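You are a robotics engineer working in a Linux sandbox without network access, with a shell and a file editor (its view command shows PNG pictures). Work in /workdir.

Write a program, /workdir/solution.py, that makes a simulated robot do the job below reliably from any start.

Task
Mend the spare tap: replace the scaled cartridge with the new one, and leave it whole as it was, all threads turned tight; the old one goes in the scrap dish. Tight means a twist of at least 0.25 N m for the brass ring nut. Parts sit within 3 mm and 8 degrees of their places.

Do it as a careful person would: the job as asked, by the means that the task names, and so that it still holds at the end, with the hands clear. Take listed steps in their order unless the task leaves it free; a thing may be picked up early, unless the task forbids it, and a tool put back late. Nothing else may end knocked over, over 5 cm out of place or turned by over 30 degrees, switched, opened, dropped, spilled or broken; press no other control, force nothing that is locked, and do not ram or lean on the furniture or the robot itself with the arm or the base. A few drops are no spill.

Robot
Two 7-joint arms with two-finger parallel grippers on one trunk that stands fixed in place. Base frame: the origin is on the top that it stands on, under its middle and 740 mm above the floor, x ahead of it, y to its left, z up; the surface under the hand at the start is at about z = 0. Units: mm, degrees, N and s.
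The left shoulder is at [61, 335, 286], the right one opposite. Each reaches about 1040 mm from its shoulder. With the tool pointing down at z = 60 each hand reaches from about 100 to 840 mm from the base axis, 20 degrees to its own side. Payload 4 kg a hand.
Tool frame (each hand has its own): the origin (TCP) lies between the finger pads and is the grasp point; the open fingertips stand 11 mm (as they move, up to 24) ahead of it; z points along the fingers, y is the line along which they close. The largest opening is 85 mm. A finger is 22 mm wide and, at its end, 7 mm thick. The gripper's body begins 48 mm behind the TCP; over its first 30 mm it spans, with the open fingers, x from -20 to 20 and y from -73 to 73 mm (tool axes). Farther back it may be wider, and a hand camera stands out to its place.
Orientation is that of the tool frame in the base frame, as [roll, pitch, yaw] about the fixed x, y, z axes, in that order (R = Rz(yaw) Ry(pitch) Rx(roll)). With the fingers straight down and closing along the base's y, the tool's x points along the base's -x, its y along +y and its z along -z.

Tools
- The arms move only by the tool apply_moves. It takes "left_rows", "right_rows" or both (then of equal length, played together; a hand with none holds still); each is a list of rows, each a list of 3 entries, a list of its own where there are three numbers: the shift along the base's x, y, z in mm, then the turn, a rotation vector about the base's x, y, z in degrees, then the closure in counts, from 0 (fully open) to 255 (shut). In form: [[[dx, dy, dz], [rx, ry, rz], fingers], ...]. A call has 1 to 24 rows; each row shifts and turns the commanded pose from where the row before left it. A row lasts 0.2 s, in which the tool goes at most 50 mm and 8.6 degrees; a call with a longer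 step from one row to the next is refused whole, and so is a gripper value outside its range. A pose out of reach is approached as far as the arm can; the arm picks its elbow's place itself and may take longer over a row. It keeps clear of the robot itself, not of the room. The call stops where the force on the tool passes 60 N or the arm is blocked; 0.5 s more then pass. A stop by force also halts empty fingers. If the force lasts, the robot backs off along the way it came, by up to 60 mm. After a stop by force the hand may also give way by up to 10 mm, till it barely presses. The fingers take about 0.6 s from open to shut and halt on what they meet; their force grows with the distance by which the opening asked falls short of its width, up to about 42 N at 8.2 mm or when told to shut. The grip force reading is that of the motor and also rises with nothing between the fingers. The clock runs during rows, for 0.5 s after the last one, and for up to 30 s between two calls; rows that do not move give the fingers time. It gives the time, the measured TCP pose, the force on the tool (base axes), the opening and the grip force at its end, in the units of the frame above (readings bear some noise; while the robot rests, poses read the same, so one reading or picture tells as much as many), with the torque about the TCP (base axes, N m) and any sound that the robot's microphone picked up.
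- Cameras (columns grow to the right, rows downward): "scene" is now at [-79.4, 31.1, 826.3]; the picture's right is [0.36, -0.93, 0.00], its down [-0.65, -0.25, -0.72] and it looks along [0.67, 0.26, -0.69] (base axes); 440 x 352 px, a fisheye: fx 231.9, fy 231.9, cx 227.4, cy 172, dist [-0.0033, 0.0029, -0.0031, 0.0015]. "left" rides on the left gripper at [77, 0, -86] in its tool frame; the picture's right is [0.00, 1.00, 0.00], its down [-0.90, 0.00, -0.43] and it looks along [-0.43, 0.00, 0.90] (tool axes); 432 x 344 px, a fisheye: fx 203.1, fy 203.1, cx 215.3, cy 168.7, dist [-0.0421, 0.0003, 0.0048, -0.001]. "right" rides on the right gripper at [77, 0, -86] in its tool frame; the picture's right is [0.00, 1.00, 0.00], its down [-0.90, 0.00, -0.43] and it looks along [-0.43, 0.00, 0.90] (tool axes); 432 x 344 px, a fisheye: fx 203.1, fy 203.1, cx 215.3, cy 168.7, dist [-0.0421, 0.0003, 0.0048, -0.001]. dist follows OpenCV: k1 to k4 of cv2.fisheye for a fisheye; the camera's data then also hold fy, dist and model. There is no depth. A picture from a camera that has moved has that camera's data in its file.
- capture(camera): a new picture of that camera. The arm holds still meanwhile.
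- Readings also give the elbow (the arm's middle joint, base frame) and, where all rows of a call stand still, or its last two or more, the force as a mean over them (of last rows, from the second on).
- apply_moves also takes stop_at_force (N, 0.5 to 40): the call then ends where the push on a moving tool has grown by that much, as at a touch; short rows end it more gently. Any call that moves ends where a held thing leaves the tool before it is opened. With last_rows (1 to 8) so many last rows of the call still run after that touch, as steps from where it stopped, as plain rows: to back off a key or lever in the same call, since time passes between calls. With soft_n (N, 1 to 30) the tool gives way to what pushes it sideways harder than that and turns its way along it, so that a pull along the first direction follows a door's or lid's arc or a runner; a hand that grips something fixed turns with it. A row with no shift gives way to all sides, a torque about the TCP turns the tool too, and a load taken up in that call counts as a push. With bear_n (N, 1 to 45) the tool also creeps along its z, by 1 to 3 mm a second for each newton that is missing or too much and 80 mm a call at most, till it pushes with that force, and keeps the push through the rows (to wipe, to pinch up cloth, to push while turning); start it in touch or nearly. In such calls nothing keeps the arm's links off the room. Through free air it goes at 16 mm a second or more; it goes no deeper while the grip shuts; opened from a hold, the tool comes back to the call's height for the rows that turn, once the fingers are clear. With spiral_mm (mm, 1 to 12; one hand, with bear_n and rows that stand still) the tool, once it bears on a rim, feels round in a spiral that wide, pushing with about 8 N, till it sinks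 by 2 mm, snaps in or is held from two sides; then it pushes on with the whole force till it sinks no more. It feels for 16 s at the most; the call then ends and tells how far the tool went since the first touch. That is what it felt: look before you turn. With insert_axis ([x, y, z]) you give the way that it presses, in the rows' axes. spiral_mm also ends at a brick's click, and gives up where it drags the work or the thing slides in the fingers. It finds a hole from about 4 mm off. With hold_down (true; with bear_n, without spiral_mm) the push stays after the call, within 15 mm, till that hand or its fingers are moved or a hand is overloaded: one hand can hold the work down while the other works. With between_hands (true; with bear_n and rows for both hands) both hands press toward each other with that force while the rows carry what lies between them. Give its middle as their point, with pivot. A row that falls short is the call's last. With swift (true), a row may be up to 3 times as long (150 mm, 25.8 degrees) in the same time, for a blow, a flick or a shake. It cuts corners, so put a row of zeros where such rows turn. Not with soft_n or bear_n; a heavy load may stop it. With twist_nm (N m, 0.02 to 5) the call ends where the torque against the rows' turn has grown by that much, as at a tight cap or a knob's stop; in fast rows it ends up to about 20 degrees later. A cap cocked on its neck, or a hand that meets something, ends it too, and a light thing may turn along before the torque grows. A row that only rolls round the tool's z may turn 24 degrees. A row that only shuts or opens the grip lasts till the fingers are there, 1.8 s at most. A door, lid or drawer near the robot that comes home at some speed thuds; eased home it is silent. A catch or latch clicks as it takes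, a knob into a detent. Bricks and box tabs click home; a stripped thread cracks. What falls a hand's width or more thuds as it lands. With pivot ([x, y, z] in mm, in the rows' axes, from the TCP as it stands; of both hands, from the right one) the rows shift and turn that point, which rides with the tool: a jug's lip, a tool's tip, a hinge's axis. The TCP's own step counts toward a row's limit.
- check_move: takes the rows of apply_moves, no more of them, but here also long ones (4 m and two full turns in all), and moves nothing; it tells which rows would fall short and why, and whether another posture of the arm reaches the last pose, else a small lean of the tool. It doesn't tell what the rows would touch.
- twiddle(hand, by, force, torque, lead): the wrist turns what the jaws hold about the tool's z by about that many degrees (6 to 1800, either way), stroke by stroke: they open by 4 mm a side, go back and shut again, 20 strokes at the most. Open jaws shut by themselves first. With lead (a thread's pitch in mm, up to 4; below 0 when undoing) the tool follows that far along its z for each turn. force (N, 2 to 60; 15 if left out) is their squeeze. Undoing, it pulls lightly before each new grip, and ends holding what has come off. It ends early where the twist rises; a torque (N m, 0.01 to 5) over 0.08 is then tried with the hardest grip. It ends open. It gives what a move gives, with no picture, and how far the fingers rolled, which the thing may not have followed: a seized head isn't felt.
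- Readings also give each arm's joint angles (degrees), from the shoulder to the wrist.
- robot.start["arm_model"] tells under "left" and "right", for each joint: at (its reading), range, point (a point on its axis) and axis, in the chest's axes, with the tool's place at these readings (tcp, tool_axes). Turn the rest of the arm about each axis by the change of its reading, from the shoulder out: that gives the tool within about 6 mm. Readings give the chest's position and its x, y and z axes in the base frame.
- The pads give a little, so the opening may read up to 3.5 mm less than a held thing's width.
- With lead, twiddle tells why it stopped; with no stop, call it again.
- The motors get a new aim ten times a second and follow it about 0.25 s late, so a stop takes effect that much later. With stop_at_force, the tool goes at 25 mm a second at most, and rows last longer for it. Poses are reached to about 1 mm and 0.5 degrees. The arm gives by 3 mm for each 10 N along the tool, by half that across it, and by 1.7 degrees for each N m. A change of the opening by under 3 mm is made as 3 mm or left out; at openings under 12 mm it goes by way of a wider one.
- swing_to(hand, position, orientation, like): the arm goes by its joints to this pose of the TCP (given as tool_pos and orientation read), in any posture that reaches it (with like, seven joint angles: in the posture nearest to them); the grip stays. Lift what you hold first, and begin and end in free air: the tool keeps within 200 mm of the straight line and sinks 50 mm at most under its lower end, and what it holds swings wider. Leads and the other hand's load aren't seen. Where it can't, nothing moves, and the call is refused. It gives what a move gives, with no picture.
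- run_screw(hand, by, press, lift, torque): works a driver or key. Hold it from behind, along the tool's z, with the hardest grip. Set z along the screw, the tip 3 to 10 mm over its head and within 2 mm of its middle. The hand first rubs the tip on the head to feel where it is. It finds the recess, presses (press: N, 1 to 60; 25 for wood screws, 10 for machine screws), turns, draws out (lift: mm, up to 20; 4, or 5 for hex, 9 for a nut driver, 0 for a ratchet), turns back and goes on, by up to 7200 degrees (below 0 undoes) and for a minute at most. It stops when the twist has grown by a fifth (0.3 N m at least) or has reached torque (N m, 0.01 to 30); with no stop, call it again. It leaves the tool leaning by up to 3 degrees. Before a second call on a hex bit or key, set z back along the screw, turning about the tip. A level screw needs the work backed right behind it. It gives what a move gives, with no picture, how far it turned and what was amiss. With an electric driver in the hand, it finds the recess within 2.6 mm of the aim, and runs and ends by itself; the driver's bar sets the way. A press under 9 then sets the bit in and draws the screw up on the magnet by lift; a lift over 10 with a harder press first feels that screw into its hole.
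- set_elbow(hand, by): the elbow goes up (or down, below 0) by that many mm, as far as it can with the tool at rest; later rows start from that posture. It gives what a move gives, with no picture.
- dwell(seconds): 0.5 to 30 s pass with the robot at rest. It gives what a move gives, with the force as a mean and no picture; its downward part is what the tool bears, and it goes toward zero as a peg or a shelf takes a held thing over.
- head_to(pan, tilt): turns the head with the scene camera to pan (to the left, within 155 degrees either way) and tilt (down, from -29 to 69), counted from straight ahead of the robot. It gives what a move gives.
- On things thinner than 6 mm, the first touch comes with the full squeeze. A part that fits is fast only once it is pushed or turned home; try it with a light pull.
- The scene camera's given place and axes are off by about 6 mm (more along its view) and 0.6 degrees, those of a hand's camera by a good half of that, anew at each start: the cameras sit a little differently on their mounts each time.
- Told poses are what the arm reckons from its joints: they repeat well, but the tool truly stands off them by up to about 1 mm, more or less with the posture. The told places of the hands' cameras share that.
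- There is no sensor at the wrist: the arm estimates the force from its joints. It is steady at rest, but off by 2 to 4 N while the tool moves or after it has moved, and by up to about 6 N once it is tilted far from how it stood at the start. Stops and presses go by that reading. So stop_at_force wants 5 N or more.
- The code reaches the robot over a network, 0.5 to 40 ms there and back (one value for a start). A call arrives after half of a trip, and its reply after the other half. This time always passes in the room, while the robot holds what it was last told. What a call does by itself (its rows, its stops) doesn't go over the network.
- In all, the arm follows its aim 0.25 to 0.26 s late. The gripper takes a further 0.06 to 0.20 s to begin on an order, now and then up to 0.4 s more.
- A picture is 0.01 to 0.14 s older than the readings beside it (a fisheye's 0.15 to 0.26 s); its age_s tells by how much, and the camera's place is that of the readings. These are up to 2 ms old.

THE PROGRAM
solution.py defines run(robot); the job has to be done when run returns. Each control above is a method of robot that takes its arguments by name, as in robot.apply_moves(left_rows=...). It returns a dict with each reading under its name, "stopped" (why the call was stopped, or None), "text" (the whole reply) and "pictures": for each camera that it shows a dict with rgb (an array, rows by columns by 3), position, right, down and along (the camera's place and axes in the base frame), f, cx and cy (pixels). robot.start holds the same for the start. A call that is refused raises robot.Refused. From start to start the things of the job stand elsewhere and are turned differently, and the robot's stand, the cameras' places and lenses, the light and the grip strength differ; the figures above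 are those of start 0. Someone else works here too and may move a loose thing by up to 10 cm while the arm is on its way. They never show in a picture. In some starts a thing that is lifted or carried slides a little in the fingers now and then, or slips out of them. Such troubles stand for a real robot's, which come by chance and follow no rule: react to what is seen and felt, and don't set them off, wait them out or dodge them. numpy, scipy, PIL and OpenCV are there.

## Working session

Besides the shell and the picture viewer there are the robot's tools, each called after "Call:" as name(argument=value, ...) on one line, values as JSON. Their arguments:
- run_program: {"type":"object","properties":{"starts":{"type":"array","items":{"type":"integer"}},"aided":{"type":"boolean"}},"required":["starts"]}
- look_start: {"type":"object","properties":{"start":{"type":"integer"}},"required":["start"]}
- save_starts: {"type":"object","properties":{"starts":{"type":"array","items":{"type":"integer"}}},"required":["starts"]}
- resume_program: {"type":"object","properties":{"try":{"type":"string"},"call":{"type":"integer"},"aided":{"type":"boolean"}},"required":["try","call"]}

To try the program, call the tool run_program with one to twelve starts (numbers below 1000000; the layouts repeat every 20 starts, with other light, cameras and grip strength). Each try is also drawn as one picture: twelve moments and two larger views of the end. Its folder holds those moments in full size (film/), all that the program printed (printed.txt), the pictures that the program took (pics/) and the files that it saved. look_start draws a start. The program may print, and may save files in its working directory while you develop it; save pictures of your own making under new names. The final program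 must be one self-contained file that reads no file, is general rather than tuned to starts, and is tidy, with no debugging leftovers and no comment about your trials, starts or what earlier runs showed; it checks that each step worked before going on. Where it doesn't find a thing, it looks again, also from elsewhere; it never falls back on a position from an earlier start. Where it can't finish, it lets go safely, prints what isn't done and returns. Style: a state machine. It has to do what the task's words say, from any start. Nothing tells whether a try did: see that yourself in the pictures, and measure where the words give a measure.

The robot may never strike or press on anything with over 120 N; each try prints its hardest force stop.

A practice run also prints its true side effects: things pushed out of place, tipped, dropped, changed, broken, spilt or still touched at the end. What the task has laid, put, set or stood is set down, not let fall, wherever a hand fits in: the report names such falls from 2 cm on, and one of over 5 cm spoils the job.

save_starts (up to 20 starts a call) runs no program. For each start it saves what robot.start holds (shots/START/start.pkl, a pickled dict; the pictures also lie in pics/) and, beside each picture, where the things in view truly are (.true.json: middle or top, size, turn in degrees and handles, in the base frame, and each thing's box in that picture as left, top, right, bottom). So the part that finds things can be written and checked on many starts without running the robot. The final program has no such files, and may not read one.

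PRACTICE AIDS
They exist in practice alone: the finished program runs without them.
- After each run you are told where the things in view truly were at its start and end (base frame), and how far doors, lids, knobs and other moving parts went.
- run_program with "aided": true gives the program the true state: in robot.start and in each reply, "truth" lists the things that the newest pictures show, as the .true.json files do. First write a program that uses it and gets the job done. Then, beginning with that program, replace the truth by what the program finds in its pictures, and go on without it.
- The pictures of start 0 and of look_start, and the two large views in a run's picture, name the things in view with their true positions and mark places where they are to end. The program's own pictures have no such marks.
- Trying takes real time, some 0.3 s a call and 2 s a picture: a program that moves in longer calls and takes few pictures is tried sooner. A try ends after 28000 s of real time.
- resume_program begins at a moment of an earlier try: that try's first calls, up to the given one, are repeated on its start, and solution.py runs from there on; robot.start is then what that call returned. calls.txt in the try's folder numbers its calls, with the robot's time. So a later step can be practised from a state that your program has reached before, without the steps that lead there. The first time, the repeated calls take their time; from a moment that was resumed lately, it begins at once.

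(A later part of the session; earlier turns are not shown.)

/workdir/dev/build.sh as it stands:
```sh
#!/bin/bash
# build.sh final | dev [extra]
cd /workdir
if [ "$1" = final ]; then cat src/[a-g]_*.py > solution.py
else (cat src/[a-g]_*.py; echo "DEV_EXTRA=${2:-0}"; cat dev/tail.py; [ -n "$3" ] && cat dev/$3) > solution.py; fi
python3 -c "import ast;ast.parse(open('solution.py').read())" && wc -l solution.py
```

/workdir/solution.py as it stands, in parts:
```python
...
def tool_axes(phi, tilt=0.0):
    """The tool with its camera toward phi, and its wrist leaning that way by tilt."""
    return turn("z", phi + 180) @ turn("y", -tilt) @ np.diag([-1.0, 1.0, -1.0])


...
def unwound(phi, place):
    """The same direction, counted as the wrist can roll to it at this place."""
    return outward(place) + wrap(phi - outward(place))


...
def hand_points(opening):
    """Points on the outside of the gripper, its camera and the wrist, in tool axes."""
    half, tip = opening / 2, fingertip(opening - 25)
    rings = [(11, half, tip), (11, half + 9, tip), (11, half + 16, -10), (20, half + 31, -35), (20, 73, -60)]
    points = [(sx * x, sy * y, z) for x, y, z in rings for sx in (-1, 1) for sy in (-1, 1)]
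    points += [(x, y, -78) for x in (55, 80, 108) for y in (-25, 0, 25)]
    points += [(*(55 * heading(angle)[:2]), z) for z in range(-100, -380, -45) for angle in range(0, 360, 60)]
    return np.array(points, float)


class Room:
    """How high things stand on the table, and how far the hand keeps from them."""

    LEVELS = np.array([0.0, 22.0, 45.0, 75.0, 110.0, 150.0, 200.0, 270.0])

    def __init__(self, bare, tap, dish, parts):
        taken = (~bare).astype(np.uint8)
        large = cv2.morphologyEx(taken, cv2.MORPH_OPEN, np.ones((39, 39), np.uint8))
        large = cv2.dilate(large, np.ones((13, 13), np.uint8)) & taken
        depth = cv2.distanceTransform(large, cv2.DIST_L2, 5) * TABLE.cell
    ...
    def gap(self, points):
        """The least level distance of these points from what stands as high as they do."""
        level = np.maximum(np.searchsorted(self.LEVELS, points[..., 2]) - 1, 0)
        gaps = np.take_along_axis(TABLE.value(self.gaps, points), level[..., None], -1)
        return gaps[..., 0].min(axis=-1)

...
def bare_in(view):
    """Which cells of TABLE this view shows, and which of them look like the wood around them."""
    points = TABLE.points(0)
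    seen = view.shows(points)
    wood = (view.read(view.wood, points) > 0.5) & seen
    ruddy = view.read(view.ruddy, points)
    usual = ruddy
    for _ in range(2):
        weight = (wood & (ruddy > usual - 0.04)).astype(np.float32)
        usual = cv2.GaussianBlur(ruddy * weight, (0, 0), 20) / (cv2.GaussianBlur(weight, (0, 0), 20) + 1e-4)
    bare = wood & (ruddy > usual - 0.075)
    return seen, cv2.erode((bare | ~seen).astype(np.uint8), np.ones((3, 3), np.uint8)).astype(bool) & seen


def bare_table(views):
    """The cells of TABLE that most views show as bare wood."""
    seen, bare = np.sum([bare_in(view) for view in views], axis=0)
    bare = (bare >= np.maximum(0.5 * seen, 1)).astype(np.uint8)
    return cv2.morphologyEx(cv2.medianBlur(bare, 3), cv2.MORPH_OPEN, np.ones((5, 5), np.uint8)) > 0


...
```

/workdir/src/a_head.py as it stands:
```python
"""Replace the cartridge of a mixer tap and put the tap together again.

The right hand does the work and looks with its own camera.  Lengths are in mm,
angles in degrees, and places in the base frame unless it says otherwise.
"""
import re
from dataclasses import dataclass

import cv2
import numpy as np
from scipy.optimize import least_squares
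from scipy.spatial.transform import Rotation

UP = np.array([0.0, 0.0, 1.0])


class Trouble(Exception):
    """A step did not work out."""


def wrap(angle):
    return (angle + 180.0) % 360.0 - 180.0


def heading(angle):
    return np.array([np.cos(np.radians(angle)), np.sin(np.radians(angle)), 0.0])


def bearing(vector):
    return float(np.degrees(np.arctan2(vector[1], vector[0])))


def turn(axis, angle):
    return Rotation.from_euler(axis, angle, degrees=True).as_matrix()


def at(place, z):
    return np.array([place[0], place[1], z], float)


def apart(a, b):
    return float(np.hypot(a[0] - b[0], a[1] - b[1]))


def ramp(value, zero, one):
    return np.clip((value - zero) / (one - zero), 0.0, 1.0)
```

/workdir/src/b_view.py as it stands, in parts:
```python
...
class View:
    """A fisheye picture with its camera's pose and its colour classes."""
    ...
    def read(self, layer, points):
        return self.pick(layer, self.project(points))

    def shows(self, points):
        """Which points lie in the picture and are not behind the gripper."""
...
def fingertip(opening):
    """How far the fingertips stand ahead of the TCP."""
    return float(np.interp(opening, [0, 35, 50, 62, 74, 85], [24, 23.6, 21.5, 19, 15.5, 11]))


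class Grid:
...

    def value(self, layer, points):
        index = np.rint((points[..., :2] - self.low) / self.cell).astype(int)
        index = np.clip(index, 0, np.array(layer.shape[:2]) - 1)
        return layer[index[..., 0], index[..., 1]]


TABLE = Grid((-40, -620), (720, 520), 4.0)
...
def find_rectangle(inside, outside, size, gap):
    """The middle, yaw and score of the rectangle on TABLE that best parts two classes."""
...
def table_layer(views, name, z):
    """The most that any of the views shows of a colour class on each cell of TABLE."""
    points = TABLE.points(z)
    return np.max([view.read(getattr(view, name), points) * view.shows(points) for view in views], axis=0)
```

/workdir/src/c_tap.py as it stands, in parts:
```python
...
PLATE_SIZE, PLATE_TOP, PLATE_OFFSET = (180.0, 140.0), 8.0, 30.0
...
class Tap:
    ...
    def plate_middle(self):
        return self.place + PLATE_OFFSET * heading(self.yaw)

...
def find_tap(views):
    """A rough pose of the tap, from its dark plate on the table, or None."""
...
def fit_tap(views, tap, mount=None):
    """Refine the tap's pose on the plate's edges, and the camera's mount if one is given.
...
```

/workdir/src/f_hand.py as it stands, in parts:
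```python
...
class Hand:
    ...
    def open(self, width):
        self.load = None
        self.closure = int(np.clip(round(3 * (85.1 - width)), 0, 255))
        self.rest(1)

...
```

```bash
cd /workdir && cp -r src dev/src_020 && cat > src/d_parts.py <<'E'

# ---------------------------------------------------------------- loose things

@dataclass(frozen=True)
class Part:
    name: str
    width: float    # of its round body
    length: float   # of that body
    height: float   # in all
    hold: float     # the TCP's height over its foot
    seat: float     # its foot's height in the whole tap
    entered: float  # with its foot below this height it has found its way on
    crown: float    # the height, in the whole tap, at which the fingertips meet it
    span: float     # their opening for that


HANDLE = Part("handle", 48, 24, 36, 25, 131, 142, 156, 14)
DOME = Part("dome cover", 52, 38, 38, 32, 92, 108, 128.5, 36)
NUT = Part("ring nut", 47, 26, 26, 25, 96, 110, 122, 30)
OLD = Part("scaled cartridge", 35, 40, 66, 49.5, 80, 96, 146, 0)
NEW = Part("new cartridge", 35, 40, 66, 44, 80, 96, 146, 0)

THREAD_PITCH, THREAD_LENGTH = 1.5, 4.5
LEVER_LENGTH = 93.0
DISH_SIZE, DISH_RIM, DISH_FLOOR = (130.0, 110.0), 25.0, 4.0


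@dataclass
class Pose:
    """Where a part rests: the point under its body, its yaw, and its roll from upright about that yaw."""
    part: Part
    ground: np.ndarray
    yaw: float = 0.0
    roll: float = 0.0

    @property
    def lying(self):
        return self.roll % 180 != 0

    @property
    def middle(self):
        return self.ground + UP * (self.part.width if self.lying else self.part.length) / 2

    @property
    def axes(self):
        propped = 0.0 if self.part is not HANDLE or self.roll == 0 else 9.0 if self.lying else -6.0
        return turn("z", self.yaw) @ turn("y", propped) @ turn("x", self.roll)

    @property
    def thickness(self):
        """What the jaws close on."""
        return self.part.length if self.lying and self.part is HANDLE else self.part.width

    @property
    def hold(self):
        return self.part.width / 2 + 10 if self.lying else self.part.hold

    def points(self, local):
        """Points given from the part's foot in its own axes."""
        return self.middle + (local - UP * self.part.length / 2) @ self.axes.T


@dataclass
class Dish:
    place: np.ndarray
    yaw: float


def find_dish(views):
    """The red dish, or None."""
    red = table_layer(views, "red", DISH_RIM - 5)
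    score, middle, yaw = find_rectangle(red, 1.0 - red, DISH_SIZE, 9.0)
    return Dish(at(middle, DISH_FLOOR), yaw) if score > 0.35 else None
E
cat > src/e_room.py <<'E'

# ---------------------------------------------------------------- room for the hand

SHOULDER = np.array([61.0, -335.0, 286.0])
MIRROR = np.array([1.0, -1.0, 1.0])
WRIST_BACK, WRIST_NEAR, WRIST_FAR = 310.0, 270.0, 700.0
ROLL_RANGE = 140.0
TRAVEL = 215.0


def tool_axes(phi, tilt=0.0):
    """The tool with its camera toward phi, and its wrist leaning that way by tilt."""
    return turn("z", phi + 180) @ turn("y", -tilt) @ np.diag([-1.0, 1.0, -1.0])


def outward(place):
    return np.degrees(np.arctan2(place[..., 1] - SHOULDER[1], place[..., 0] - SHOULDER[0]))


def unwound(phi, place):
    """The same direction, counted as the wrist can roll to it at this place."""
    return outward(place) + wrap(phi - outward(place))


def in_reach(places, phi, tilt=0.0):
    wrist = places - WRIST_BACK * tool_axes(phi, tilt)[:, 2]
    span = np.linalg.norm(wrist - SHOULDER, axis=-1)
    return (span > WRIST_NEAR) & (span < WRIST_FAR) & (np.abs(wrap(phi - outward(wrist))) < ROLL_RANGE)


def hand_points(opening):
    """Points on the outside of the gripper, its camera and the wrist, in tool axes."""
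    half, tip = opening / 2, fingertip(opening - 25)
    rings = [(11, half, tip), (11, half + 9, tip), (11, half + 16, -10), (20, half + 31, -35), (20, 73, -60)]
    points = [(sx * x, sy * y, z) for x, y, z in rings for sx in (-1, 1) for sy in (-1, 1)]
    points += [(x, y, -78) for x in (55, 80, 108) for y in (-25, 0, 25)]
    points += [(*(55 * heading(angle)[:2]), z) for z in range(-100, -380, -45) for angle in range(0, 360, 60)]
    return np.array(points, float)


class Room:
    """How high things stand on the table, and how far the hand keeps from them."""

    LEVELS = np.array([0.0, 12.0, 22.0, 45.0, 75.0, 110.0, 150.0, 200.0, 270.0])

    def __init__(self, bare, tap, dish, poses):
        taken = (~bare).astype(np.uint8)
        large = cv2.morphologyEx(taken, cv2.MORPH_OPEN, np.ones((39, 39), np.uint8))
        large = cv2.dilate(large, np.ones((13, 13), np.uint8)) & taken
        depth = cv2.distanceTransform(large, cv2.DIST_L2, 5) * TABLE.cell
        self.height = np.maximum(20.0 * taken, np.minimum(265.0, 30.0 * large + 3.0 * depth))
        self.height[:, [0, -1]] = self.height[[0, -1]] = 265.0
        for column in (SHOULDER, SHOULDER * MIRROR, np.array([-20.0, 0.0])):
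            self.add_box(column, 0, (130, 130), 900)
        self.add_box(tap.plate_middle(), tap.yaw, PLATE_SIZE, PLATE_TOP)
        self.add_box(tap.place + 52 * heading(tap.yaw), tap.yaw, (160, 36), 95)
        self.add_box(tap.place, tap.yaw, (58, 58), 148)
        self.add_box(dish.place, dish.yaw, DISH_SIZE, DISH_RIM)
        for pose in poses:
            part = pose.part
            self.add_box(pose.points(UP * part.height / 2), pose.yaw,
                         (part.width, part.height if pose.lying else part.width), max(part.height, part.width) + 8)
            if part is HANDLE:
                self.add_box(pose.ground + LEVER_LENGTH / 2 * heading(pose.yaw), pose.yaw, (LEVER_LENGTH, 24), 36)
        self.gaps = np.dstack([
            np.minimum(cv2.distanceTransform((self.height <= level).astype(np.uint8), cv2.DIST_L2, 5), 100) * TABLE.cell
            for level in self.LEVELS])

    def add_box(self, middle, yaw, size, height):
        inside = TABLE.box(middle, yaw, size)
        self.height[inside] = np.maximum(self.height[inside], height)

    def gap(self, points):
        """The least level distance of these points from what stands as high as they do."""
        level = np.maximum(np.searchsorted(self.LEVELS, points[..., 2]) - 1, 0)
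        return self.gaps[(*TABLE.index(points), level)].min(axis=-1)

    def hand_gap(self, places, phi, tilt, opening):
        """That distance for the hand at these places; below zero where the arm does not reach them."""
        gap = self.gap(places[..., None, :] + hand_points(opening) @ tool_axes(phi, tilt).T)
        above = places * [1, 1, 0] + TRAVEL * UP
        return np.where(in_reach(places, phi, tilt) & in_reach(above, phi, tilt), np.minimum(gap, 35.0), -100.0)

    def free_spots(self, pose, facing, tilts, near):
        """Places on the table to set a held part down, each with a phi, the best first.

        The part's yaw is phi + facing.  The hand needs room there at each of the
        tilts, and room to take the part up again.
        """
        part = pose.part
        spots = TABLE.points(0)[::3, ::3].reshape(-1, 3)
        around = self.gap(spots[:, None]) - part.width / 2
        spots, around = spots[around > 12], around[around > 12]
        way = near + np.linspace(0, 1, 12)[:, None] * (spots[:, None] - near)
        detour = np.minimum(self.gap(way * [1, 1, 0] + 160 * UP) - 45, 25)
        worth = np.minimum(around, 55) + detour - 0.04 * np.linalg.norm((spots - near)[:, :2], axis=1)
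        grips, choices = spots + pose.hold * UP, []
        for phi in np.arange(0.0, 360.0, 15.0):
            again = [phi + facing + 180] if part is HANDLE else [phi] if pose.lying else [phi, phi + 90]
            room = np.min([self.hand_gap(grips, phi, tilt, part.width + 16) for tilt in tilts]
                          + [self.hand_gap(grips, side, 0, part.width + 30) for side in again], axis=0)
            if part is HANDLE:
                lever = np.array([50.0, 75.0, 100.0])[:, None] * heading(phi + facing)
                room = np.minimum(room, self.gap(spots[:, None] + lever) - 12)
            total = worth + 2 * room - 0.03 * np.abs(wrap(again[0] - outward(spots)))
            choices += [(total[i], spots[i], phi) for i in np.argsort(-total)[:40:8] if room[i] > 3]
        return [(spot, phi) for _, spot, phi in sorted(choices, key=lambda choice: -choice[0])]


def bare_in(view):
    """Which cells of TABLE this view shows, and which of them look like the wood around them."""
    points = TABLE.points(0)
    seen = view.shows(points)
    wood = (view.read(view.wood, points) > 0.5) & seen
    ruddy = view.read(view.ruddy, points)
    usual = ruddy
    for _ in range(2):
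        weight = (wood & (ruddy > usual - 0.04)).astype(np.float32)
        usual = cv2.GaussianBlur(ruddy * weight, (0, 0), 20) / (cv2.GaussianBlur(weight, (0, 0), 20) + 1e-4)
    bare = wood & (ruddy > usual - 0.075)
    return seen, cv2.erode((bare | ~seen).astype(np.uint8), np.ones((3, 3), np.uint8)).astype(bool) & seen


def bare_table(views):
    """The cells of TABLE that most views show as bare wood."""
    seen, bare = np.sum([bare_in(view) for view in views], axis=0)
    bare = (bare >= np.maximum(0.5 * seen, 1)).astype(np.uint8)
    return cv2.morphologyEx(cv2.medianBlur(bare, 3), cv2.MORPH_OPEN, np.ones((5, 5), np.uint8)) > 0
E
python3 - <<'E'
p='/workdir/src/b_view.py'; s=open(p).read()
s=s.replace('''    def value(self, layer, points):
        index = np.rint((points[..., :2] - self.low) / self.cell).astype(int)
        index = np.clip(index, 0, np.array(layer.shape[:2]) - 1)
        return layer[index[..., 0], index[..., 1]]
''','''    def index(self, points):
        index = np.rint((points[..., :2] - self.low) / self.cell).astype(int)
        index = np.clip(index, 0, np.array(self.xy.shape[:2]) - 1)
        return index[..., 0], index[..., 1]

    def box(self, middle, yaw, size):
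        return (np.abs((self.xy - middle[:2]) @ turn("z", yaw)[:2, :2]) <= np.array(size) / 2).all(axis=2)

    def disc(self, middle, radius):
        return np.linalg.norm(self.xy - middle[:2], axis=2) <= radius
''')
open(p,'w').write(s)
E
cat dev/t7.py; cat dev/t5.py | head -20
```

```text
from lib import *
from geo import top as top0
ims=[]
for n in range(20):
    s=start(n); T=struth(n); tt=true_tap(T); t0=time.time()
    vs=[View(s['pictures']['scene'])]+[View(s['pictures'][h],hand_of(s,h)) for h in('left','right')]
    tap=find_tap(vs); dish=find_dish(vs); bare=bare_table(vs)
    parts={NEW:Pose(at(T['new cartridge']['centre'],8))}
    o=[]
    for p in (HANDLE,DOME,NUT):
        r=Room(bare,tap,dish,parts)
        try:
            sp,phi=r.free_spot(p,0,tap.place,180 if p is HANDLE else None); parts[p]=Pose(at(sp,0),phi+180); o.append((*sp[:2].astype(int).tolist(),int(wrap(phi-outward(sp)))))
        except Trouble as e: o.append(None)
    r=Room(bare,tap,dish,parts)
    print(n,(tap.place-tt.place)[:2].round(),wrap(tap.yaw-tt.yaw),(dish.foot[:2]-T['scrap dish']['centre'][:2]).round(),o,round(time.time()-t0,1))
    im=vs[0].read(vs[0].rgb,TABLE.points(0))*0.6; im[...,2]+=np.where(r.height>0,50+r.height*0.5,0)
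    for p in (HANDLE,DOME,NUT):
        if p in parts: im[np.linalg.norm(TABLE.xy-parts[p].foot[:2],axis=2)<24]={HANDLE:(255,255,255),DOME:(0,255,255),NUT:(255,255,0)}[p]
    ims.append(np.clip(im,0,255).astype(np.uint8))
mont(ims,'/workdir/pics/a.png',5,1.3,True)
import lib; from lib import *
D={n:[load(f,w=85 if i<3 else 55) for i,f in enumerate(sorted(glob.glob(f'/workdir/runs/016_start{n}/snap*.pkl'))[4:])] for n in (1,5,8)}
for top in (6,8,10,12,14):
    lib.PLATE_TOP=top; o=[]
    for n,vs in D.items():
        tt=true_tap(vs[0].T); t,m,sh=fit_tap(vs[:4],tt,np.zeros(6))
        r=[]
        for v in vs[:4]:
            nn,px,ac=plate_edges(v,t,2); r.append(((v.project(t.outline(v.place)[0][nn])-px)*ac).sum(1))
        r=np.concatenate(r)
        es=[]
        for v in vs: v.remount(m); es.append(fit_tap([v],t)[0].place-t.place)
        print(top,n,(t.place-tt.place)[:2],m,round(sh,2),'med',np.median(r).round(2),'mad',np.median(abs(r-np.median(r))).round(3),np.linalg.norm(es,axis=1).round(1))
```

```bash
cd /workdir && cat > src/f_hand.py <<'E'

# ---------------------------------------------------------------- the hands

class Dropped(Trouble):
    """The part has left the fingers."""


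STILL = (np.zeros(3), np.zeros(3))


def hand_state(reply, side):
    axes = Rotation.from_euler("xyz", reply[side + "_orientation"], degrees=True).as_matrix()
    return np.array(reply[side + "_tool_pos"], float), axes, reply[side + "_grip_width"]


def leg(start, end, count):
    """Even (shift, turn) steps from one (place, phi, tilt) to another."""
    frames = [tool_axes(*angles) for angles in np.linspace(start[1:], end[1:], count + 1)]
    return [((end[0] - start[0]) / count, Rotation.from_matrix(after @ before.T).as_rotvec(degrees=True))
            for before, after in zip(frames, frames[1:])]


class Hand:
    """One arm: it moves, grips, feels, listens and looks."""

    def __init__(self, robot, side):
        self.robot, self.side = robot, side
        self.mount = np.zeros(6)
        self.closure = 0
        self.loaded = False
        self.sounds = ""
        self.tilt = 0.0
        place, wrist = np.array(robot.start[side + "_tool_pos"]), robot.start[side + "_joint angles"][6]
        self.phi = outward(place) + wrist if side == "right" else -outward(place * MIRROR) - wrist
        self.take_in(robot.start)

    def take_in(self, reply):
        self.place, self.axes, self.opening = hand_state(reply, self.side)
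        if self.axes[2, 2] < -0.3:
            self.phi += wrap(bearing(self.axes[:, 1]) + 90 - self.phi)
        self.twist = reply[self.side + "_ft_torque"][2]
        self.sounds += " ".join(line for line in reply.get("text", "").splitlines() if "heard" in line)

    def rows(self, steps):
        return {self.side + "_rows": [[shift.tolist(), spin.tolist(), self.closure] for shift, spin in steps]}

    def play(self, steps, **guard):
        """Run (shift, turn) steps.  Tells whether a guard stopped them."""
        while steps:
            batch, steps = steps[:24], steps[24:]
            reply = self.robot.apply_moves(**self.rows(batch), **guard)
            self.phi += sum(spin[2] for _, spin in batch) / 2
            self.take_in(reply)
            stopped = reply["stopped"] or ""
            if self.loaded and (self.opening < 4 or "left the tool" in stopped):
                self.loaded = False
                raise Dropped("the part slipped out of the fingers")
            if "left the tool" in stopped:
                done = re.search(r"row (\d+)", stopped)
                steps = batch[max(int(done[1]), 1) if done else 1:] + steps
            elif stopped and not guard:
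                raise Trouble(f"the arm was stopped: {stopped}")
            elif stopped:
                return True
        return False

    def reaches(self, *poses):
        """Whether the arm can pass these (place, phi, tilt) one after the other."""
        poses = [(self.place, self.phi, self.tilt), *poses]
        steps = [step for start, end in zip(poses, poses[1:]) for step in leg(start, end, 3)]
        return "fall short" not in self.robot.check_move(**self.rows(steps))["text"]

    def rest(self, rows=2, **guard):
        return self.play([STILL] * rows, **guard)

    def nudge(self, rise, step=4.0, **guard):
        count = int(np.ceil(abs(rise) / step))
        return self.play([(UP * rise / count, np.zeros(3))] * count, **guard)

    def roll(self, angle, step=8.0, **guard):
        """Turn about the tool's own axis; positive is anticlockwise as seen from the wrist."""
        count = max(1, int(np.ceil(abs(angle) / step)))
        axis = UP if self.tilt == 0 else -self.axes[:, 2]
        return self.play([(np.zeros(3), axis * angle / count)] * count, **guard)

    def go(self, place, phi=None, tilt=None, step=40.0, settle=2):
        """Go straight to a pose, from free air."""
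        phi = self.phi if phi is None else phi
        start = (self.place, self.phi, np.degrees(np.arctan2(-self.axes[:, 2] @ heading(self.phi), -self.axes[2, 2])))
        self.tilt = self.tilt if tilt is None else tilt
        askew = Rotation.from_matrix(tool_axes(*start[1:]) @ self.axes.T).as_rotvec(degrees=True)
        swing = np.hypot(phi - self.phi, self.tilt - start[2]) + np.linalg.norm(askew)
        count = int(np.ceil(max(np.linalg.norm(place - self.place) / step, swing / 7.5, 1)))
        steps = leg(start, (place, phi, self.tilt), count)
        spread = int(np.linalg.norm(askew) / 1.0) + 1
        for k in range(min(spread, count)):
            steps[k] = (steps[k][0], steps[k][1] + askew / min(spread, count))
        self.play(steps + [STILL] * settle)
        self.phi = phi + wrap(self.phi - phi) if self.tilt > -70 else phi
        if np.linalg.norm(place - self.place) > 8:
            raise Trouble("the arm cannot reach its aim")

    def rise(self, z=TRAVEL):
        if self.place[2] < z - 3:
            self.go(at(self.place, z), step=25.0, settle=0)

    def travel(self, place, phi, tilt=0.0):
        """Go to a pose over the top of everything on the table."""
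        self.rise()
        self.go(at(place, max(place[2], TRAVEL)), unwound(phi, place), tilt)
        if place[2] < TRAVEL:
            self.go(place, step=25.0)

    def lower(self, z, step=2.0, force=6.0):
        """Go down to z, or until something holds the hand up there.  Tells whether it did."""
        last = np.inf
        while self.place[2] > z + 0.5:
            if not self.nudge(z - self.place[2], step, stop_at_force=force):
                return False
            if self.place[2] > last - 1.5:
                return True
            last = self.place[2]
        return last < np.inf

    def open(self, width):
        self.loaded = False
        self.closure = int(np.clip(round(3 * (85.1 - width)), 0, 255))
        self.rest(1)

    def grip(self, width):
        """Shut the fingers.  Tells whether they met something of this width."""
        self.closure = 255
        self.rest(1)
        return abs(self.opening - width + 0.4) < 2.6

    def look(self):
        picture = self.robot.capture(camera=self.side)["pictures"][self.side]
        return View(picture, (self.place, self.axes, self.opening), self.mount)
E
cat > src/g_job.py <<'E'

# ---------------------------------------------------------------- the job

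FITTED, PERCHED, HELD, SCRAPPED, LOST = "in the tap", "loose on the tap", "in the hand", "in the dish", "not found"
TAKE_DOWN, REBUILD = [HANDLE, DOME, NUT, OLD], [NEW, NUT, DOME, HANDLE]
LEFT_REST = np.array([280.0, 540.0, 400.0])
HANDOVER = np.array([390.0, -140.0, 350.0])
LOOKOUTS = [((250, 0, 350), 170), ((330, 190, 330), 170), ((330, -230, 350), 120), ((330, 0, 330), 10)]
QUARTER_TURN = (35.0, -55.0)    # tilts that turn what points at the camera's side upward
TIGHT = 0.3    # N m
MOST_TROUBLES = 8


class Job:
    """The state machine.  Each state is a method that returns the next one."""

    def __init__(self, robot):
        self.robot = robot
        self.hand, self.helper = Hand(robot, "right"), Hand(robot, "left")
        self.where = {HANDLE: FITTED, DOME: FITTED, NUT: FITTED, OLD: FITTED, NEW: LOST}    # or a Pose on the table
        self.part = None
        self.held, self.facing, self.held_tilt = None, 180.0, 0.0
        self.views, self.bare, self.tap, self.dish = [], None, None, None
        self.mistaken = []
        self.troubles = Counter()

    def run(self):
        state = self.clear_view
        while state:
            try:
                state = state()
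            except (Trouble, self.robot.Refused) as trouble:
                print(f"{state.__name__} ({self.part.name if self.part else 'table'}): {trouble}")
                stage = (self.part, self.where[OLD] is SCRAPPED)
                self.troubles[stage] += 1
                state = self.recover if self.troubles[stage] <= MOST_TROUBLES else self.give_up

    # ------------------------------------------------------------ states

    def clear_view(self):
        """Note what the start shows, and take the left arm out of the way."""
        start = self.robot.start
        self.views = [View(start["pictures"]["scene"])]
        self.views += [View(start["pictures"][side], hand_state(start, side)) for side in ("left", "right")]
        self.helper.go(LEFT_REST, -90.0)
        return self.survey

    def survey(self):
        """Find the tap and the dish."""
        for place, phi in LOOKOUTS:
            self.hand.travel(np.array(place, float), phi)
            view = self.hand.look()
            self.views.append(view)
            self.tap = find_tap([view]) or self.tap
            self.dish = find_dish([view]) or self.dish
            if self.tap and self.dish:
                return self.calibrate
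        raise Trouble("the tap and the dish are not both to be seen")

    def calibrate(self):
        """Look at the tap from several sides, to learn how the camera sits on the hand."""
        views = []
        for z, side in ((330, 90), (TRAVEL, 100), (TRAVEL, 10), (TRAVEL, -80), (330, -30)):
            self.hand.travel(at(self.tap.place, z), outward(self.tap.place) + side)
            views.append(self.hand.look())
        tap, mount = fit_tap(views, find_tap(views) or self.tap, np.zeros(6))
        if tap is None or any(fit is not None and apart(fit.place, tap.place) > 1.5
                              for fit, _ in (fit_tap([view], tap) for view in views)):
            raise Trouble("the views of the tap do not agree")
        self.tap, self.hand.mount = tap, mount
        self.bare = bare_table(self.views + views)
        return self.choose

    def choose(self):
        """Pick the next step from where the parts are."""
        for self.part, where in self.where.items():
            if where is LOST or where is PERCHED:
                return self.search if where is LOST else self.take_off
        if self.where[OLD] is not SCRAPPED:
            self.part = next((part for part in TAKE_DOWN if self.where[part] is FITTED), OLD)
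            return self.take_off if self.where[self.part] is FITTED else self.fetch
        self.part = next((part for part in REBUILD if self.where[part] is not FITTED), None)
        return self.fetch if self.part else self.inspect

    def search(self):
        """Look over the table for a part whose place is not known."""
        self.hand.open(85)
        self.where[self.part] = self.seek(self.spot_part, self.part.name)
        return self.choose

    def take_off(self):
        """Lift the uppermost part off the tap."""
        hand, part = self.hand, self.part
        hand.open(part.width + 24)
        self.over_tap(part.seat + part.height + 32, self.tap.yaw + 180)
        if hand.lower(part.seat + part.hold, 5.0, 7.0):
            raise Trouble("the fingers cannot get round it")
        if self.tap_moved() > 4:
            raise Trouble("the tap has moved")
        hand.go(at(self.tap.place, part.seat + part.hold))
        if not hand.grip(part.width):
            if self.where[part] is PERCHED:
                self.where[part] = LOST
            raise Trouble("the fingers did not close on it")
        if part is NUT:
            self.unscrew()
        if hand.nudge(16, 3.0, stop_at_force=22):
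            raise Trouble("it does not come off")
        self.lift(Pose(part, self.tap.place, self.tap.yaw))
        return self.scrap if part is OLD else self.park

    def park(self):
        """Set the held part down on a free place of the table."""
        self.put_down([self.held_tilt])
        self.hand.rise()
        return self.choose

    def scrap(self):
        """Set the old cartridge down in the dish."""
        hand = self.hand
        for z in (TRAVEL, TRAVEL, 125, 125):
            spot, phi, tilt = self.dish_spot()
            if z == TRAVEL:
                hand.travel(at(spot, z), phi, tilt)
            else:
                hand.go(at(spot, z), unwound(phi, spot), tilt)
            was, self.dish = self.dish, find_dish([hand.look()]) or self.seek(lambda view: find_dish([view]), "dish")
            if z < TRAVEL and apart(was.place, self.dish.place) < 10:
                break
        else:
            raise Trouble("the dish does not stay in its place")
        self.set_down(spot + self.held.hold * UP)
        self.where[OLD] = SCRAPPED
        hand.rise()
        return self.choose

    def fetch(self):
        """Take a loose part up from the table."""
        hand, part = self.hand, self.part
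        for _ in range(5):
            planned = self.where[part]
            phi, tilt, second = self.plan_grip(planned)
            hand.open(min(planned.thickness + 30, 85))
            hand.travel(at(planned.ground, TRAVEL), phi, tilt)
            for look in ("from above", "from near", "between the fingers"):
                pose = self.locate(planned)
                if not pose.matches(planned):
                    break
                if part is HANDLE or pose.lying:
                    phi += wrap(pose.yaw - planned.yaw)
                planned, grip = pose, pose.ground + pose.hold * UP
                hand.go(at(grip, pose.top + 45 if look == "from above" else hand.place[2]), unwound(phi, grip))
                if look == "from near" and hand.lower(grip[2], 5.0, 7.0):
                    break
            else:
                return self.take_up(pose, second)
            hand.rise()
        raise Trouble("the fingers cannot get round it")

    def take_up(self, pose, second):
        hand, part = self.hand, self.part
        gripped = hand.grip(pose.thickness)
        if gripped and second:
            hand.open(part.width + 16)
            hand.roll(second, 15.0)
            gripped = hand.grip(part.width)
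        if not gripped:
            raise Trouble("the fingers did not close on it")
        self.lift(pose)
        if part is OLD:
            return self.scrap
        if pose.roll and part is not HANDLE:
            return self.stand_up
        if second is None:
            return self.park
        return self.turn_over if pose.roll else self.offer

    def stand_up(self):
        """Bring a round part onto its foot by quarter turns, resting it on the table between them."""
        hand, part = self.hand, self.part
        away = self.held.lying and self.held.axes[:, 2] @ heading(self.held.yaw - self.facing) < 0
        first, last = QUARTER_TURN[::-1] if away else QUARTER_TURN
        pose = self.put_down([self.held_tilt, first, 0.0, last])
        while pose.roll:
            pose = self.quarter_turn(pose, Pose(part, pose.ground, hand.phi + 90, pose.roll - 90), first, last)
        hand.go(pose.ground + pose.hold * UP, tilt=0.0)
        hand.rise()
        return self.choose

    def quarter_turn(self, pose, turned, first, last):
        hand, part, phi = self.hand, self.part, self.hand.phi

        def behind(middle, tilt):
            return middle - (fingertip(part.width) - 6) * tool_axes(phi, tilt)[:, 2]

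        hand.go(behind(pose.middle, first), phi, first)
        if not hand.grip(part.width):
            raise Trouble("the fingers did not close on it")
        hand.loaded, self.where[part] = True, HELD
        self.held, self.facing, self.held_tilt = pose, pose.yaw - phi, first
        hand.nudge(30, 10.0)
        hand.go(behind(turned.middle + 30 * UP, last), phi, last)
        self.set_down(behind(turned.middle, last))
        self.where[part] = turned
        return turned

    def turn_over(self):
        """Let the left hand turn the handle upright by its lever."""
        self.roll_handle(self.held.roll, 0.0)
        return self.park

    def roll_handle(self, roll, new_roll):
        hand, helper, pose = self.hand, self.helper, self.held
        along = heading(90)
        hand.travel(HANDOVER, -90.0, -np.degrees(np.arcsin(pose.axes[2, 0])))
        middle = hand.place + hand.axes[:, 2] * (pose.ground[2] + pose.hold - pose.middle[2])
        arm = LEVER_GRIP - UP * HANDLE.length / 2
        lever = middle + turn("z", 90) @ turn("x", roll) @ arm
        helper.open(55)
        helper.go(lever + 70 * along, -90.0, -90.0)
        roll = roll if roll < 135 else roll - 360
        helper.roll(roll, 15.0)
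        helper.play([(-10 * along, np.zeros(3))] * 7 + [STILL] * 2)
        if not helper.grip(LEVER_WIDTH):
            print("lever", helper.opening)
        hand.open(78)
        hand.go(hand.place + 60 * UP, tilt=0.0)
        helper.roll(new_roll - roll, 10.0)
        turned = Pose(HANDLE, np.zeros(3), 90.0, new_roll % 360)
        grip = lever - turn("z", 90) @ turn("x", new_roll) @ arm + (turned.hold - turned.middle[2]) * UP
        hand.go(at(grip, hand.place[2]))
        hand.look()
        if hand.lower(grip[2], 5.0, 7.0) or not hand.grip(turned.thickness):
            raise Trouble("the fingers cannot take it back")
        helper.open(55)
        helper.play([(10 * along, np.zeros(3))] * 7)
        self.lift(turned)
        helper.roll(-new_roll, 15.0)
        helper.go(LEFT_REST, -90.0, 0.0)

    def offer(self):
        """Lower the held part onto the tap until it rests there."""
        hand, part = self.hand, self.part
        over = (104 if part is NEW else 146) + part.hold + 12
        self.over_tap(over, self.tap.yaw - self.facing if part is HANDLE else self.tap.yaw + 180)
        hand.go(at(self.tap.place, hand.place[2] - 6))
        hand.lower(part.seat + part.hold - 4)
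        if hand.place[2] - part.hold > part.entered:
            hand.rest(4, bear_n=8, spiral_mm=6)
        if hand.place[2] - part.hold > part.entered:
            raise Trouble("it does not go on")
        hand.open(part.width + 14)
        self.where[part] = PERCHED
        return self.screw if part is NUT else self.press

    def screw(self):
        """Run the nut down its thread and tighten it."""
        hand = self.hand
        turned, seated = 0.0, False
        for _ in range(14):
            self.regrip_nut(max(THREAD_LENGTH - THREAD_PITCH * turned / 360, 0), 90)
            before = hand.phi
            if seated:
                twists = []
                for _ in range(7):
                    hand.roll(-6, 2.0)
                    twists.append(hand.twist)
                if np.mean(twists[1:]) > TIGHT:
                    hand.open(NUT.width + 14)
                    return self.press
            hand.nudge(-1.5)
            stopped = hand.roll(outward(self.tap.place) - 90 - hand.phi, twist_nm=0.4)
            turned += before - hand.phi
            seated = stopped or THREAD_PITCH * turned / 360 > THREAD_LENGTH
        raise Trouble("it does not get tight")

    def press(self):
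        """Feel with the fingertips that the part is home, and push it there if it snaps on."""
        hand, part = self.hand, self.part
        home = part.crown + fingertip(part.span)
        hand.go(at(hand.place, home + 14), unwound(self.tap.yaw + 180, hand.place) if part is NUT else None)
        hand.open(part.span)
        self.tap_moved()
        hand.go(at(self.tap.place, home + 10))
        hand.lower(home - 6)
        if part in (DOME, HANDLE):
            hand.rest(12, bear_n=32)
        error = hand.place[2] - home
        hand.nudge(14)
        hand.rise()
        if abs(error) > 3:
            raise Trouble("it is not home")
        self.where[part] = FITTED
        return self.choose

    def inspect(self):
        self.hand.open(85)
        self.hand.travel(at(self.tap.place, 330), self.tap.yaw + 180)
        print("The tap is mended.")

    def recover(self):
        if self.hand.loaded:
            self.hand.rise()
            return self.park
        if self.where.get(self.part) is HELD:
            self.where[self.part] = LOST
        self.hand.open(max(self.hand.opening, 70))
        self.hand.rise()
        return self.choose if self.bare is not None else self.survey

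    def give_up(self):
        print("Not done.")

    # ------------------------------------------------------------ looking

    def room(self):
        """The table with everything on it but the part that is being worked on."""
        poses = [pose for part, pose in self.where.items() if isinstance(pose, Pose) and part is not self.part]
        return Room(self.bare, self.tap, self.dish, poses)

    def seek(self, find, name):
        """Look over the table from several places."""
        for place, phi in LOOKOUTS:
            self.hand.travel(np.array(place, float), phi, self.hand.tilt if self.hand.loaded else 0.0)
            found = find(self.hand.look())
            if found:
                return found
        raise Trouble(f"the {name} is not to be seen")

    def spot_part(self, view):
        return find_part(view, self.part, None)

    def locate(self, expected):
        pose = find_part(self.hand.look(), self.part, expected)
        self.where[self.part] = pose or LOST
        if not pose:
            raise Trouble("it is not where it was")
        return pose

    def tap_moved(self):
        """Look at the tap again.  Tells how far it is from where it was thought to be."""
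        def find(view):
            rough = find_tap([view])
            return rough and fit_tap([view], rough)[0]

        view = self.hand.look()
        was, self.tap = self.tap, fit_tap([view], self.tap)[0] or find(view) or self.seek(find, "tap")
        return apart(was.place, self.tap.place) + abs(wrap(was.yaw - self.tap.yaw)) / 2

    # ------------------------------------------------------------ handling

    def over_tap(self, z, phi):
        facing = phi - self.tap.yaw
        for _ in range(4):
            self.hand.travel(at(self.tap.place, TRAVEL), self.tap.yaw + facing)
            if self.tap_moved() < 5:
                self.hand.go(at(self.tap.place, z))
                if self.tap_moved() < 2:
                    return
        raise Trouble("the tap does not stay in its place")

    def lift(self, pose):
        hand = self.hand
        hand.loaded, self.where[self.part] = True, HELD
        self.held, self.facing, self.held_tilt = pose, pose.yaw - hand.phi, hand.tilt
        hand.rise()

    def regrip_nut(self, lift, side):
        hand = self.hand
        hand.open(NUT.width + 13)
        hand.roll(outward(self.tap.place) + side - hand.phi, 15.0)
        hand.go(at(self.tap.place, NUT.seat + NUT.hold + lift))
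        if not hand.grip(NUT.width):
            raise Trouble("the fingers did not close on it")

    def unscrew(self):
        """Half a turn at a time, until the nut follows a light pull."""
        hand = self.hand
        for stroke in range(12):
            self.regrip_nut(min(stroke * THREAD_PITCH / 2, THREAD_LENGTH), -90)
            hand.roll(180, 12.0)
            if (stroke + 2) * THREAD_PITCH / 2 <= THREAD_LENGTH:
                continue
            z = hand.place[2]
            hand.nudge(4)
            if hand.place[2] > z + 2.8:
                return
            hand.nudge(-4)
        raise Trouble("it does not come free")

    def put_down(self, tilts):
        """Set the held part down where the hand has room at these tilts, the first being its own."""
        hand, held = self.hand, self.held
        for _ in range(4):
            for spot, phi in self.room().free_spots(held, self.facing, tilts, self.tap.place)[:30]:
                above, phi = at(spot, TRAVEL), unwound(phi, spot)
                if hand.reaches((above, phi, tilts[0]), *[(spot + held.hold * UP, phi, tilt) for tilt in tilts]):
                    break
            else:
                raise Trouble("there is no free place for it")
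            hand.travel(above, phi, tilts[0])
            seen, bare = bare_in(hand.look())
            taken = seen & ~bare & TABLE.disc(spot, held.part.width / 2 + 12)
            if taken.sum() < 12:
                break
            self.bare &= ~taken
        self.set_down(spot + held.hold * UP)
        self.where[self.part] = Pose(self.part, spot, hand.phi + self.facing, held.roll)
        return self.where[self.part]

    def set_down(self, place):
        """Lower the held part until it rests, with the TCP near this place, and let go."""
        hand = self.hand
        hand.go(place + 30 * UP, step=25.0)
        if not hand.lower(place[2] - 12) or hand.place[2] > place[2] + 18:
            raise Trouble("it finds no footing")
        hand.open(hand.opening + 16)

    def dish_spot(self):
        """A place in the dish, and the phi and tilt that reach it with the cartridge least tipped."""
        phi = outward(self.dish.place)
        for tip in (0, 8, -8, 16, -16, 24, -24, 32, -32):
            for shift in (0, 15):
                spot, tilt = self.dish.place + shift * heading(phi), self.held_tilt + tip
                if in_reach(spot + self.held.hold * UP, phi, tilt) and in_reach(at(spot, TRAVEL), phi, tilt):
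                    return spot, phi, tilt
        raise Trouble("the dish is out of reach")

    def plan_grip(self, pose):
        """The phi and tilt of a grip, and the roll to a second one that centres the part.

        That roll is None for a makeshift grip, after which the part is to be set down again.
        """
        room, grip = self.room(), pose.ground + pose.hold * UP

        def worth(phi, tilt):
            gap = room.hand_gap(grip, phi, tilt, min(pose.thickness + 30, 85))
            return float(gap) - 0.02 * abs(wrap(phi - outward(grip))) - 0.3 * abs(tilt)

        if pose.part is HANDLE:
            phis = pose.yaw + np.add.outer([0, 180], [0] if pose.lying else [0, 20, -20, 40, -40]).ravel()
            direct = [(worth(pose.yaw + 180, 0), pose.yaw + 180, 0.0, 0.0)]
        elif pose.lying:
            phis, direct = pose.yaw + np.array([-90, 90]), []
        else:
            phis = outward(grip) + np.arange(-135.0, 136.0, 15.0)
            direct = [(min(worth(phi, 0), worth(phi + 90, 0), worth(phi + 45, 0) + 5), phi, 0.0, 90.0) for phi in phis[:-6]]
        makeshift = [(worth(phi, tilt), phi, tilt, None) for phi in phis for tilt in np.arange(-40.0, 31.0, 10.0)]
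        choices = [choice for choice in sorted(direct, key=itemgetter(0), reverse=True) if choice[0] > 3][:4]
        choices += [choice for choice in sorted(makeshift, key=itemgetter(0), reverse=True) if choice[0] > -50][:20]
        for _, phi, tilt, second in choices:
            phi = unwound(phi, grip)
            if self.hand.reaches((at(grip, TRAVEL), phi, tilt), (grip, phi, tilt), (grip, phi + (second or 0), tilt)):
                return phi, tilt, second
        raise Trouble("it is out of reach")


def run(robot):
    Job(robot).run()
E
python3 - <<'E'
p='/workdir/src/a_head.py'; s=open(p).read()
s=s.replace("import re\nfrom dataclasses import dataclass\n","import re\nfrom collections import Counter\nfrom dataclasses import dataclass, replace\nfrom operator import itemgetter\n")
open(p,'w').write(s)
p='/workdir/src/d_parts.py'; s=open(p).read()
s=s.replace("LEVER_LENGTH = 93.0\n","LEVER_LENGTH, LEVER_WIDTH, LEVER_GRIP = 93.0, 18.0, np.array([80.0, 0.0, 30.0])\n")
s=s.replace('''    def points(self, local):''','''    @property
    def top(self):
        return self.ground[2] + (self.part.width if self.lying else self.part.height)

    def matches(self, other):
        """Whether a grip that suits one pose suits the other."""
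        turned = abs(wrap(self.yaw - other.yaw)) if self.lying or self.part is HANDLE else 0.0
        return self.roll == other.roll and turned < 20 and apart(self.ground, other.ground) < 12

    def points(self, local):''')
open(p,'w').write(s)
E
cat > dev/tail.py <<'E'


# ======== DEV
import pickle as _pk, time as _tm
_S=dict(state='',truth={},job=None,t0=_tm.time(),n=0)
def _log(*a):
    with open('log.txt','a') as f: print(*a,file=f)
def _name(part,T):
    key={HANDLE:'handle',DOME:'dome',NUT:'nut',OLD:'scaled',NEW:'new cart'}[part]
    return next((T[k] for k in T if key in k and 'goal' not in k and 'centre' in T[k]),None)
class _Robot:
    def __init__(s,r): s.r=r; s.start=r.start; s.Refused=r.Refused
    def __getattr__(s,k): return getattr(s.r,k)
    def check_move(s,**k):
        r=s.r.check_move(**k); _S['n']+=1
        if 'short' in r['text']: _log(_S['n'],'  CHECK',r['text'][:200])
        return r
    def apply_moves(s,**k):
        r=s.r.apply_moves(**k); _S['n']+=1
        h='right' if 'right_rows' in k else 'left'
        rows=k[h+'_rows']; d=np.sum([x[0] for x in rows],0); a=np.sum([x[1] for x in rows],0)
        ex=[l for l in r['text'].split('\n') if not l.startswith(('clock','left_','right_','chest','head')) and 'joints allow' not in l and 'as much as' not in l]
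        _log(f"{_S['n']} {r['clock']:.0f} {'L ' if h=='left' else ''}{_S['state']} d{np.round(d,1).tolist()} a{a[2]:.0f} g{rows[0][2]}",{x:y for x,y in k.items() if x!=h+'_rows'} or '','p',r[h+'_tool_pos'],'F',r[h+'_contact_force'],'Tz',r[h+'_ft_torque'][2],'w',r[h+'_grip_width'],'j7',r[h+'_joint angles'][6],'STOP' if r['stopped'] else '',ex or '')
        return r
    def capture(s,camera):
        r=s.r.capture(camera=camera); _S['n']+=1; j=_S['job']; h=j.hand
        T={x['name']:x for x in r.get('truth') or []}; _S['truth']=T
        pz=lambda p:(p.ground,p.yaw,p.roll) if isinstance(p,Pose) else p
        m=dict(pic=r['pictures'][camera],truth=r.get('truth'),hand=(h.place,h.axes,h.opening) if camera=='right' else None,mount=h.mount,state=_S['state'],part=j.part and j.part.name,load=h.loaded and j.part.name,tap=j.tap and (j.tap.place,j.tap.yaw),n=_S['n'],where={k.name:pz(v) for k,v in j.where.items()},dish=j.dish and (j.dish.place,j.dish.yaw),bare=None if j.bare is None else np.packbits(j.bare))
        _pk.dump(m,open(f"v{_S['n']:03d}_{_S['state'].replace(':','_')}.pkl",'wb'))
        t=j.part and _name(j.part,T)
        if t and not h.loaded: _log('   TRUE',j.part.name,t['centre'],'yaw',t['yaw'],'tilt',t['tilt'])
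        if h.loaded and t:
            c=np.array(t['centre'])-(34.5*heading(t['yaw']) if j.part is HANDLE else 0)
            _log('   INHAND',j.part.name,'rel',np.round((c-h.place)@h.axes-[0,0,j.part.hold-j.part.height/2],1).tolist(),'tilt',t['tilt'],'yaw',round(wrap(t['yaw']-h.phi)),'z',h.place[2])
        return r
if 'find_part' not in globals():
    def find_part(view,part,near):
        t=_name(part,_S['truth'])
        if not t: return None
        p=Pose(part,np.zeros(3),t['yaw'],0.0) if near is None else replace(near)
        if near is None and t['tilt']>45: p.roll=90.0 if t['tilt']<135 else 180.0
        if part is HANDLE: p.yaw=t['yaw']
        c=p.points(np.array([34.5 if part is HANDLE else 0,0,part.height/2]))-p.ground
        p.ground=np.array(t['centre'])-c; p.ground[2]=max(p.ground[2],0) if not p.roll else 0
        return p
else:
    _fp=find_part
    def find_part(view,part,*a,**k):
        t0=_tm.time(); p=_fp(view,part,*a,**k)
        _log('   FOUND',part.name,p and (np.round(p.ground,1).tolist(),round(wrap(p.yaw)),p.roll,round(getattr(p,'score',0),2)),f'{_tm.time()-t0:.1f}s'); return p
for _k in 'clear_view survey calibrate choose search take_off park scrap fetch stand_up turn_over offer screw press inspect recover give_up'.split():
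    def _wrap(f,k):
        def g(self,*a):
            _S['state']=k+':'+(self.part.name.split()[0] if self.part else ''); return f(self,*a)
        g.__name__=k; return g
    if hasattr(Job,_k): setattr(Job,_k,_wrap(getattr(Job,_k),_k))
_tm0=Job.tap_moved
def _tm1(self):
    d=_tm0(self); T=_S['truth'].get('spare mixer tap')
    _log('   TAP moved',round(d,2),np.round(self.tap.place[:2],1).tolist(),T and np.round((self.tap.place-np.array(T['centre'])+35*heading(T['yaw']))[:2],1).tolist()); return d
Job.tap_moved=_tm1
_print=print
def print(*a,**k):
    _print(*a,**k)
    if 'file' not in k: _log('>>>',*a)
def run(robot):
    j=Job(_Robot(robot)); _S['job']=j
    try: j.run()
    finally: print('real',round(_tm.time()-_S['t0']),'calls',_S['n'])
E
cat > dev/x3.py <<'E'

def shoot(j,pose):
    h=j.hand; h.rise(); h.open(80); _S['state']=f"shot{int(pose.roll)}:"+pose.part.name.split()[0]
    o=outward(pose.ground); g=pose.ground; phi=h.phi
    for p,ph in ((at(g,340)+70*heading(o+110),o+100),(at(g,TRAVEL),o-70),(at(g,TRAVEL),phi),(at(g,pose.top+45),phi)):
        if h.reaches((p,unwound(ph,p),0.0)): h.go(p,unwound(ph,p),0.0); h.look()
    h.rise()
def grab(j):
    j.fetch()
def flip_round(j,steps):
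    h=j.hand
    for r0,r1 in steps:
        _S['state']='flip:'+j.part.name.split()[0]
        pose=j.where[j.part]; h.open(j.part.width+16)
        phi=j._phi; h.travel(at(pose.ground,pose.top+45),phi); h.lower(pose.hold,5.0,7.0); h.look()
        # 0 -> lying with its top away from the camera -> inverted -> lying, top toward the camera -> upright
        t=Pose(j.part,pose.ground,phi+(-90 if r0==0 else 90),r1)
        j.quarter_turn(pose,t,*QUARTER_TURN); h.go(t.ground+t.hold*UP,tilt=0.0); h.look(); shoot(j,t)
def run(robot):
    j=Job(_Robot(robot)); _S['job']=j; h=j.hand
    j.clear_view(); j.survey(); j.calibrate(); j.part=NEW; j.search()
    j.part=HANDLE; j.take_off()
    try:
        for new in (-180.0,90.0,-90.0,0.0):
            _S['state']='turn:handle'; j.roll_handle(j.held.roll,new); j.park(); shoot(j,j.where[HANDLE])
            if new:
                while j.fetch().__name__=='park': j.park()
    except Trouble as e: print('handle',e); return
    for part in (DOME,NUT,OLD,NEW):
        j.part=part
        try:
            if part is NEW: j.fetch()
            else: j.take_off()
            _S['state']='flip:'+part.name.split()[0]
            j.put_down([j.held_tilt,35.0,0.0,-55.0]); j._phi=h.phi; shoot(j,j.where[part])
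            flip_round(j,[(0,90.0)] if part in (OLD,NEW) else [(0,90.0),(90,180.0)])
            if part is OLD: j.fetch(); j.scrap(); h.go(at(h.place,300)); h.look()
            else:
                j.fetch(); j.stand_up(); h.look()
                j.fetch(); j.park()
        except Trouble as e:
            print(part.name,e)
            if h.loaded: j.park()
            h.open(80); h.rise()
E
bash dev/build.sh dev 0 x3.py
```

```text
1226 solution.py
```

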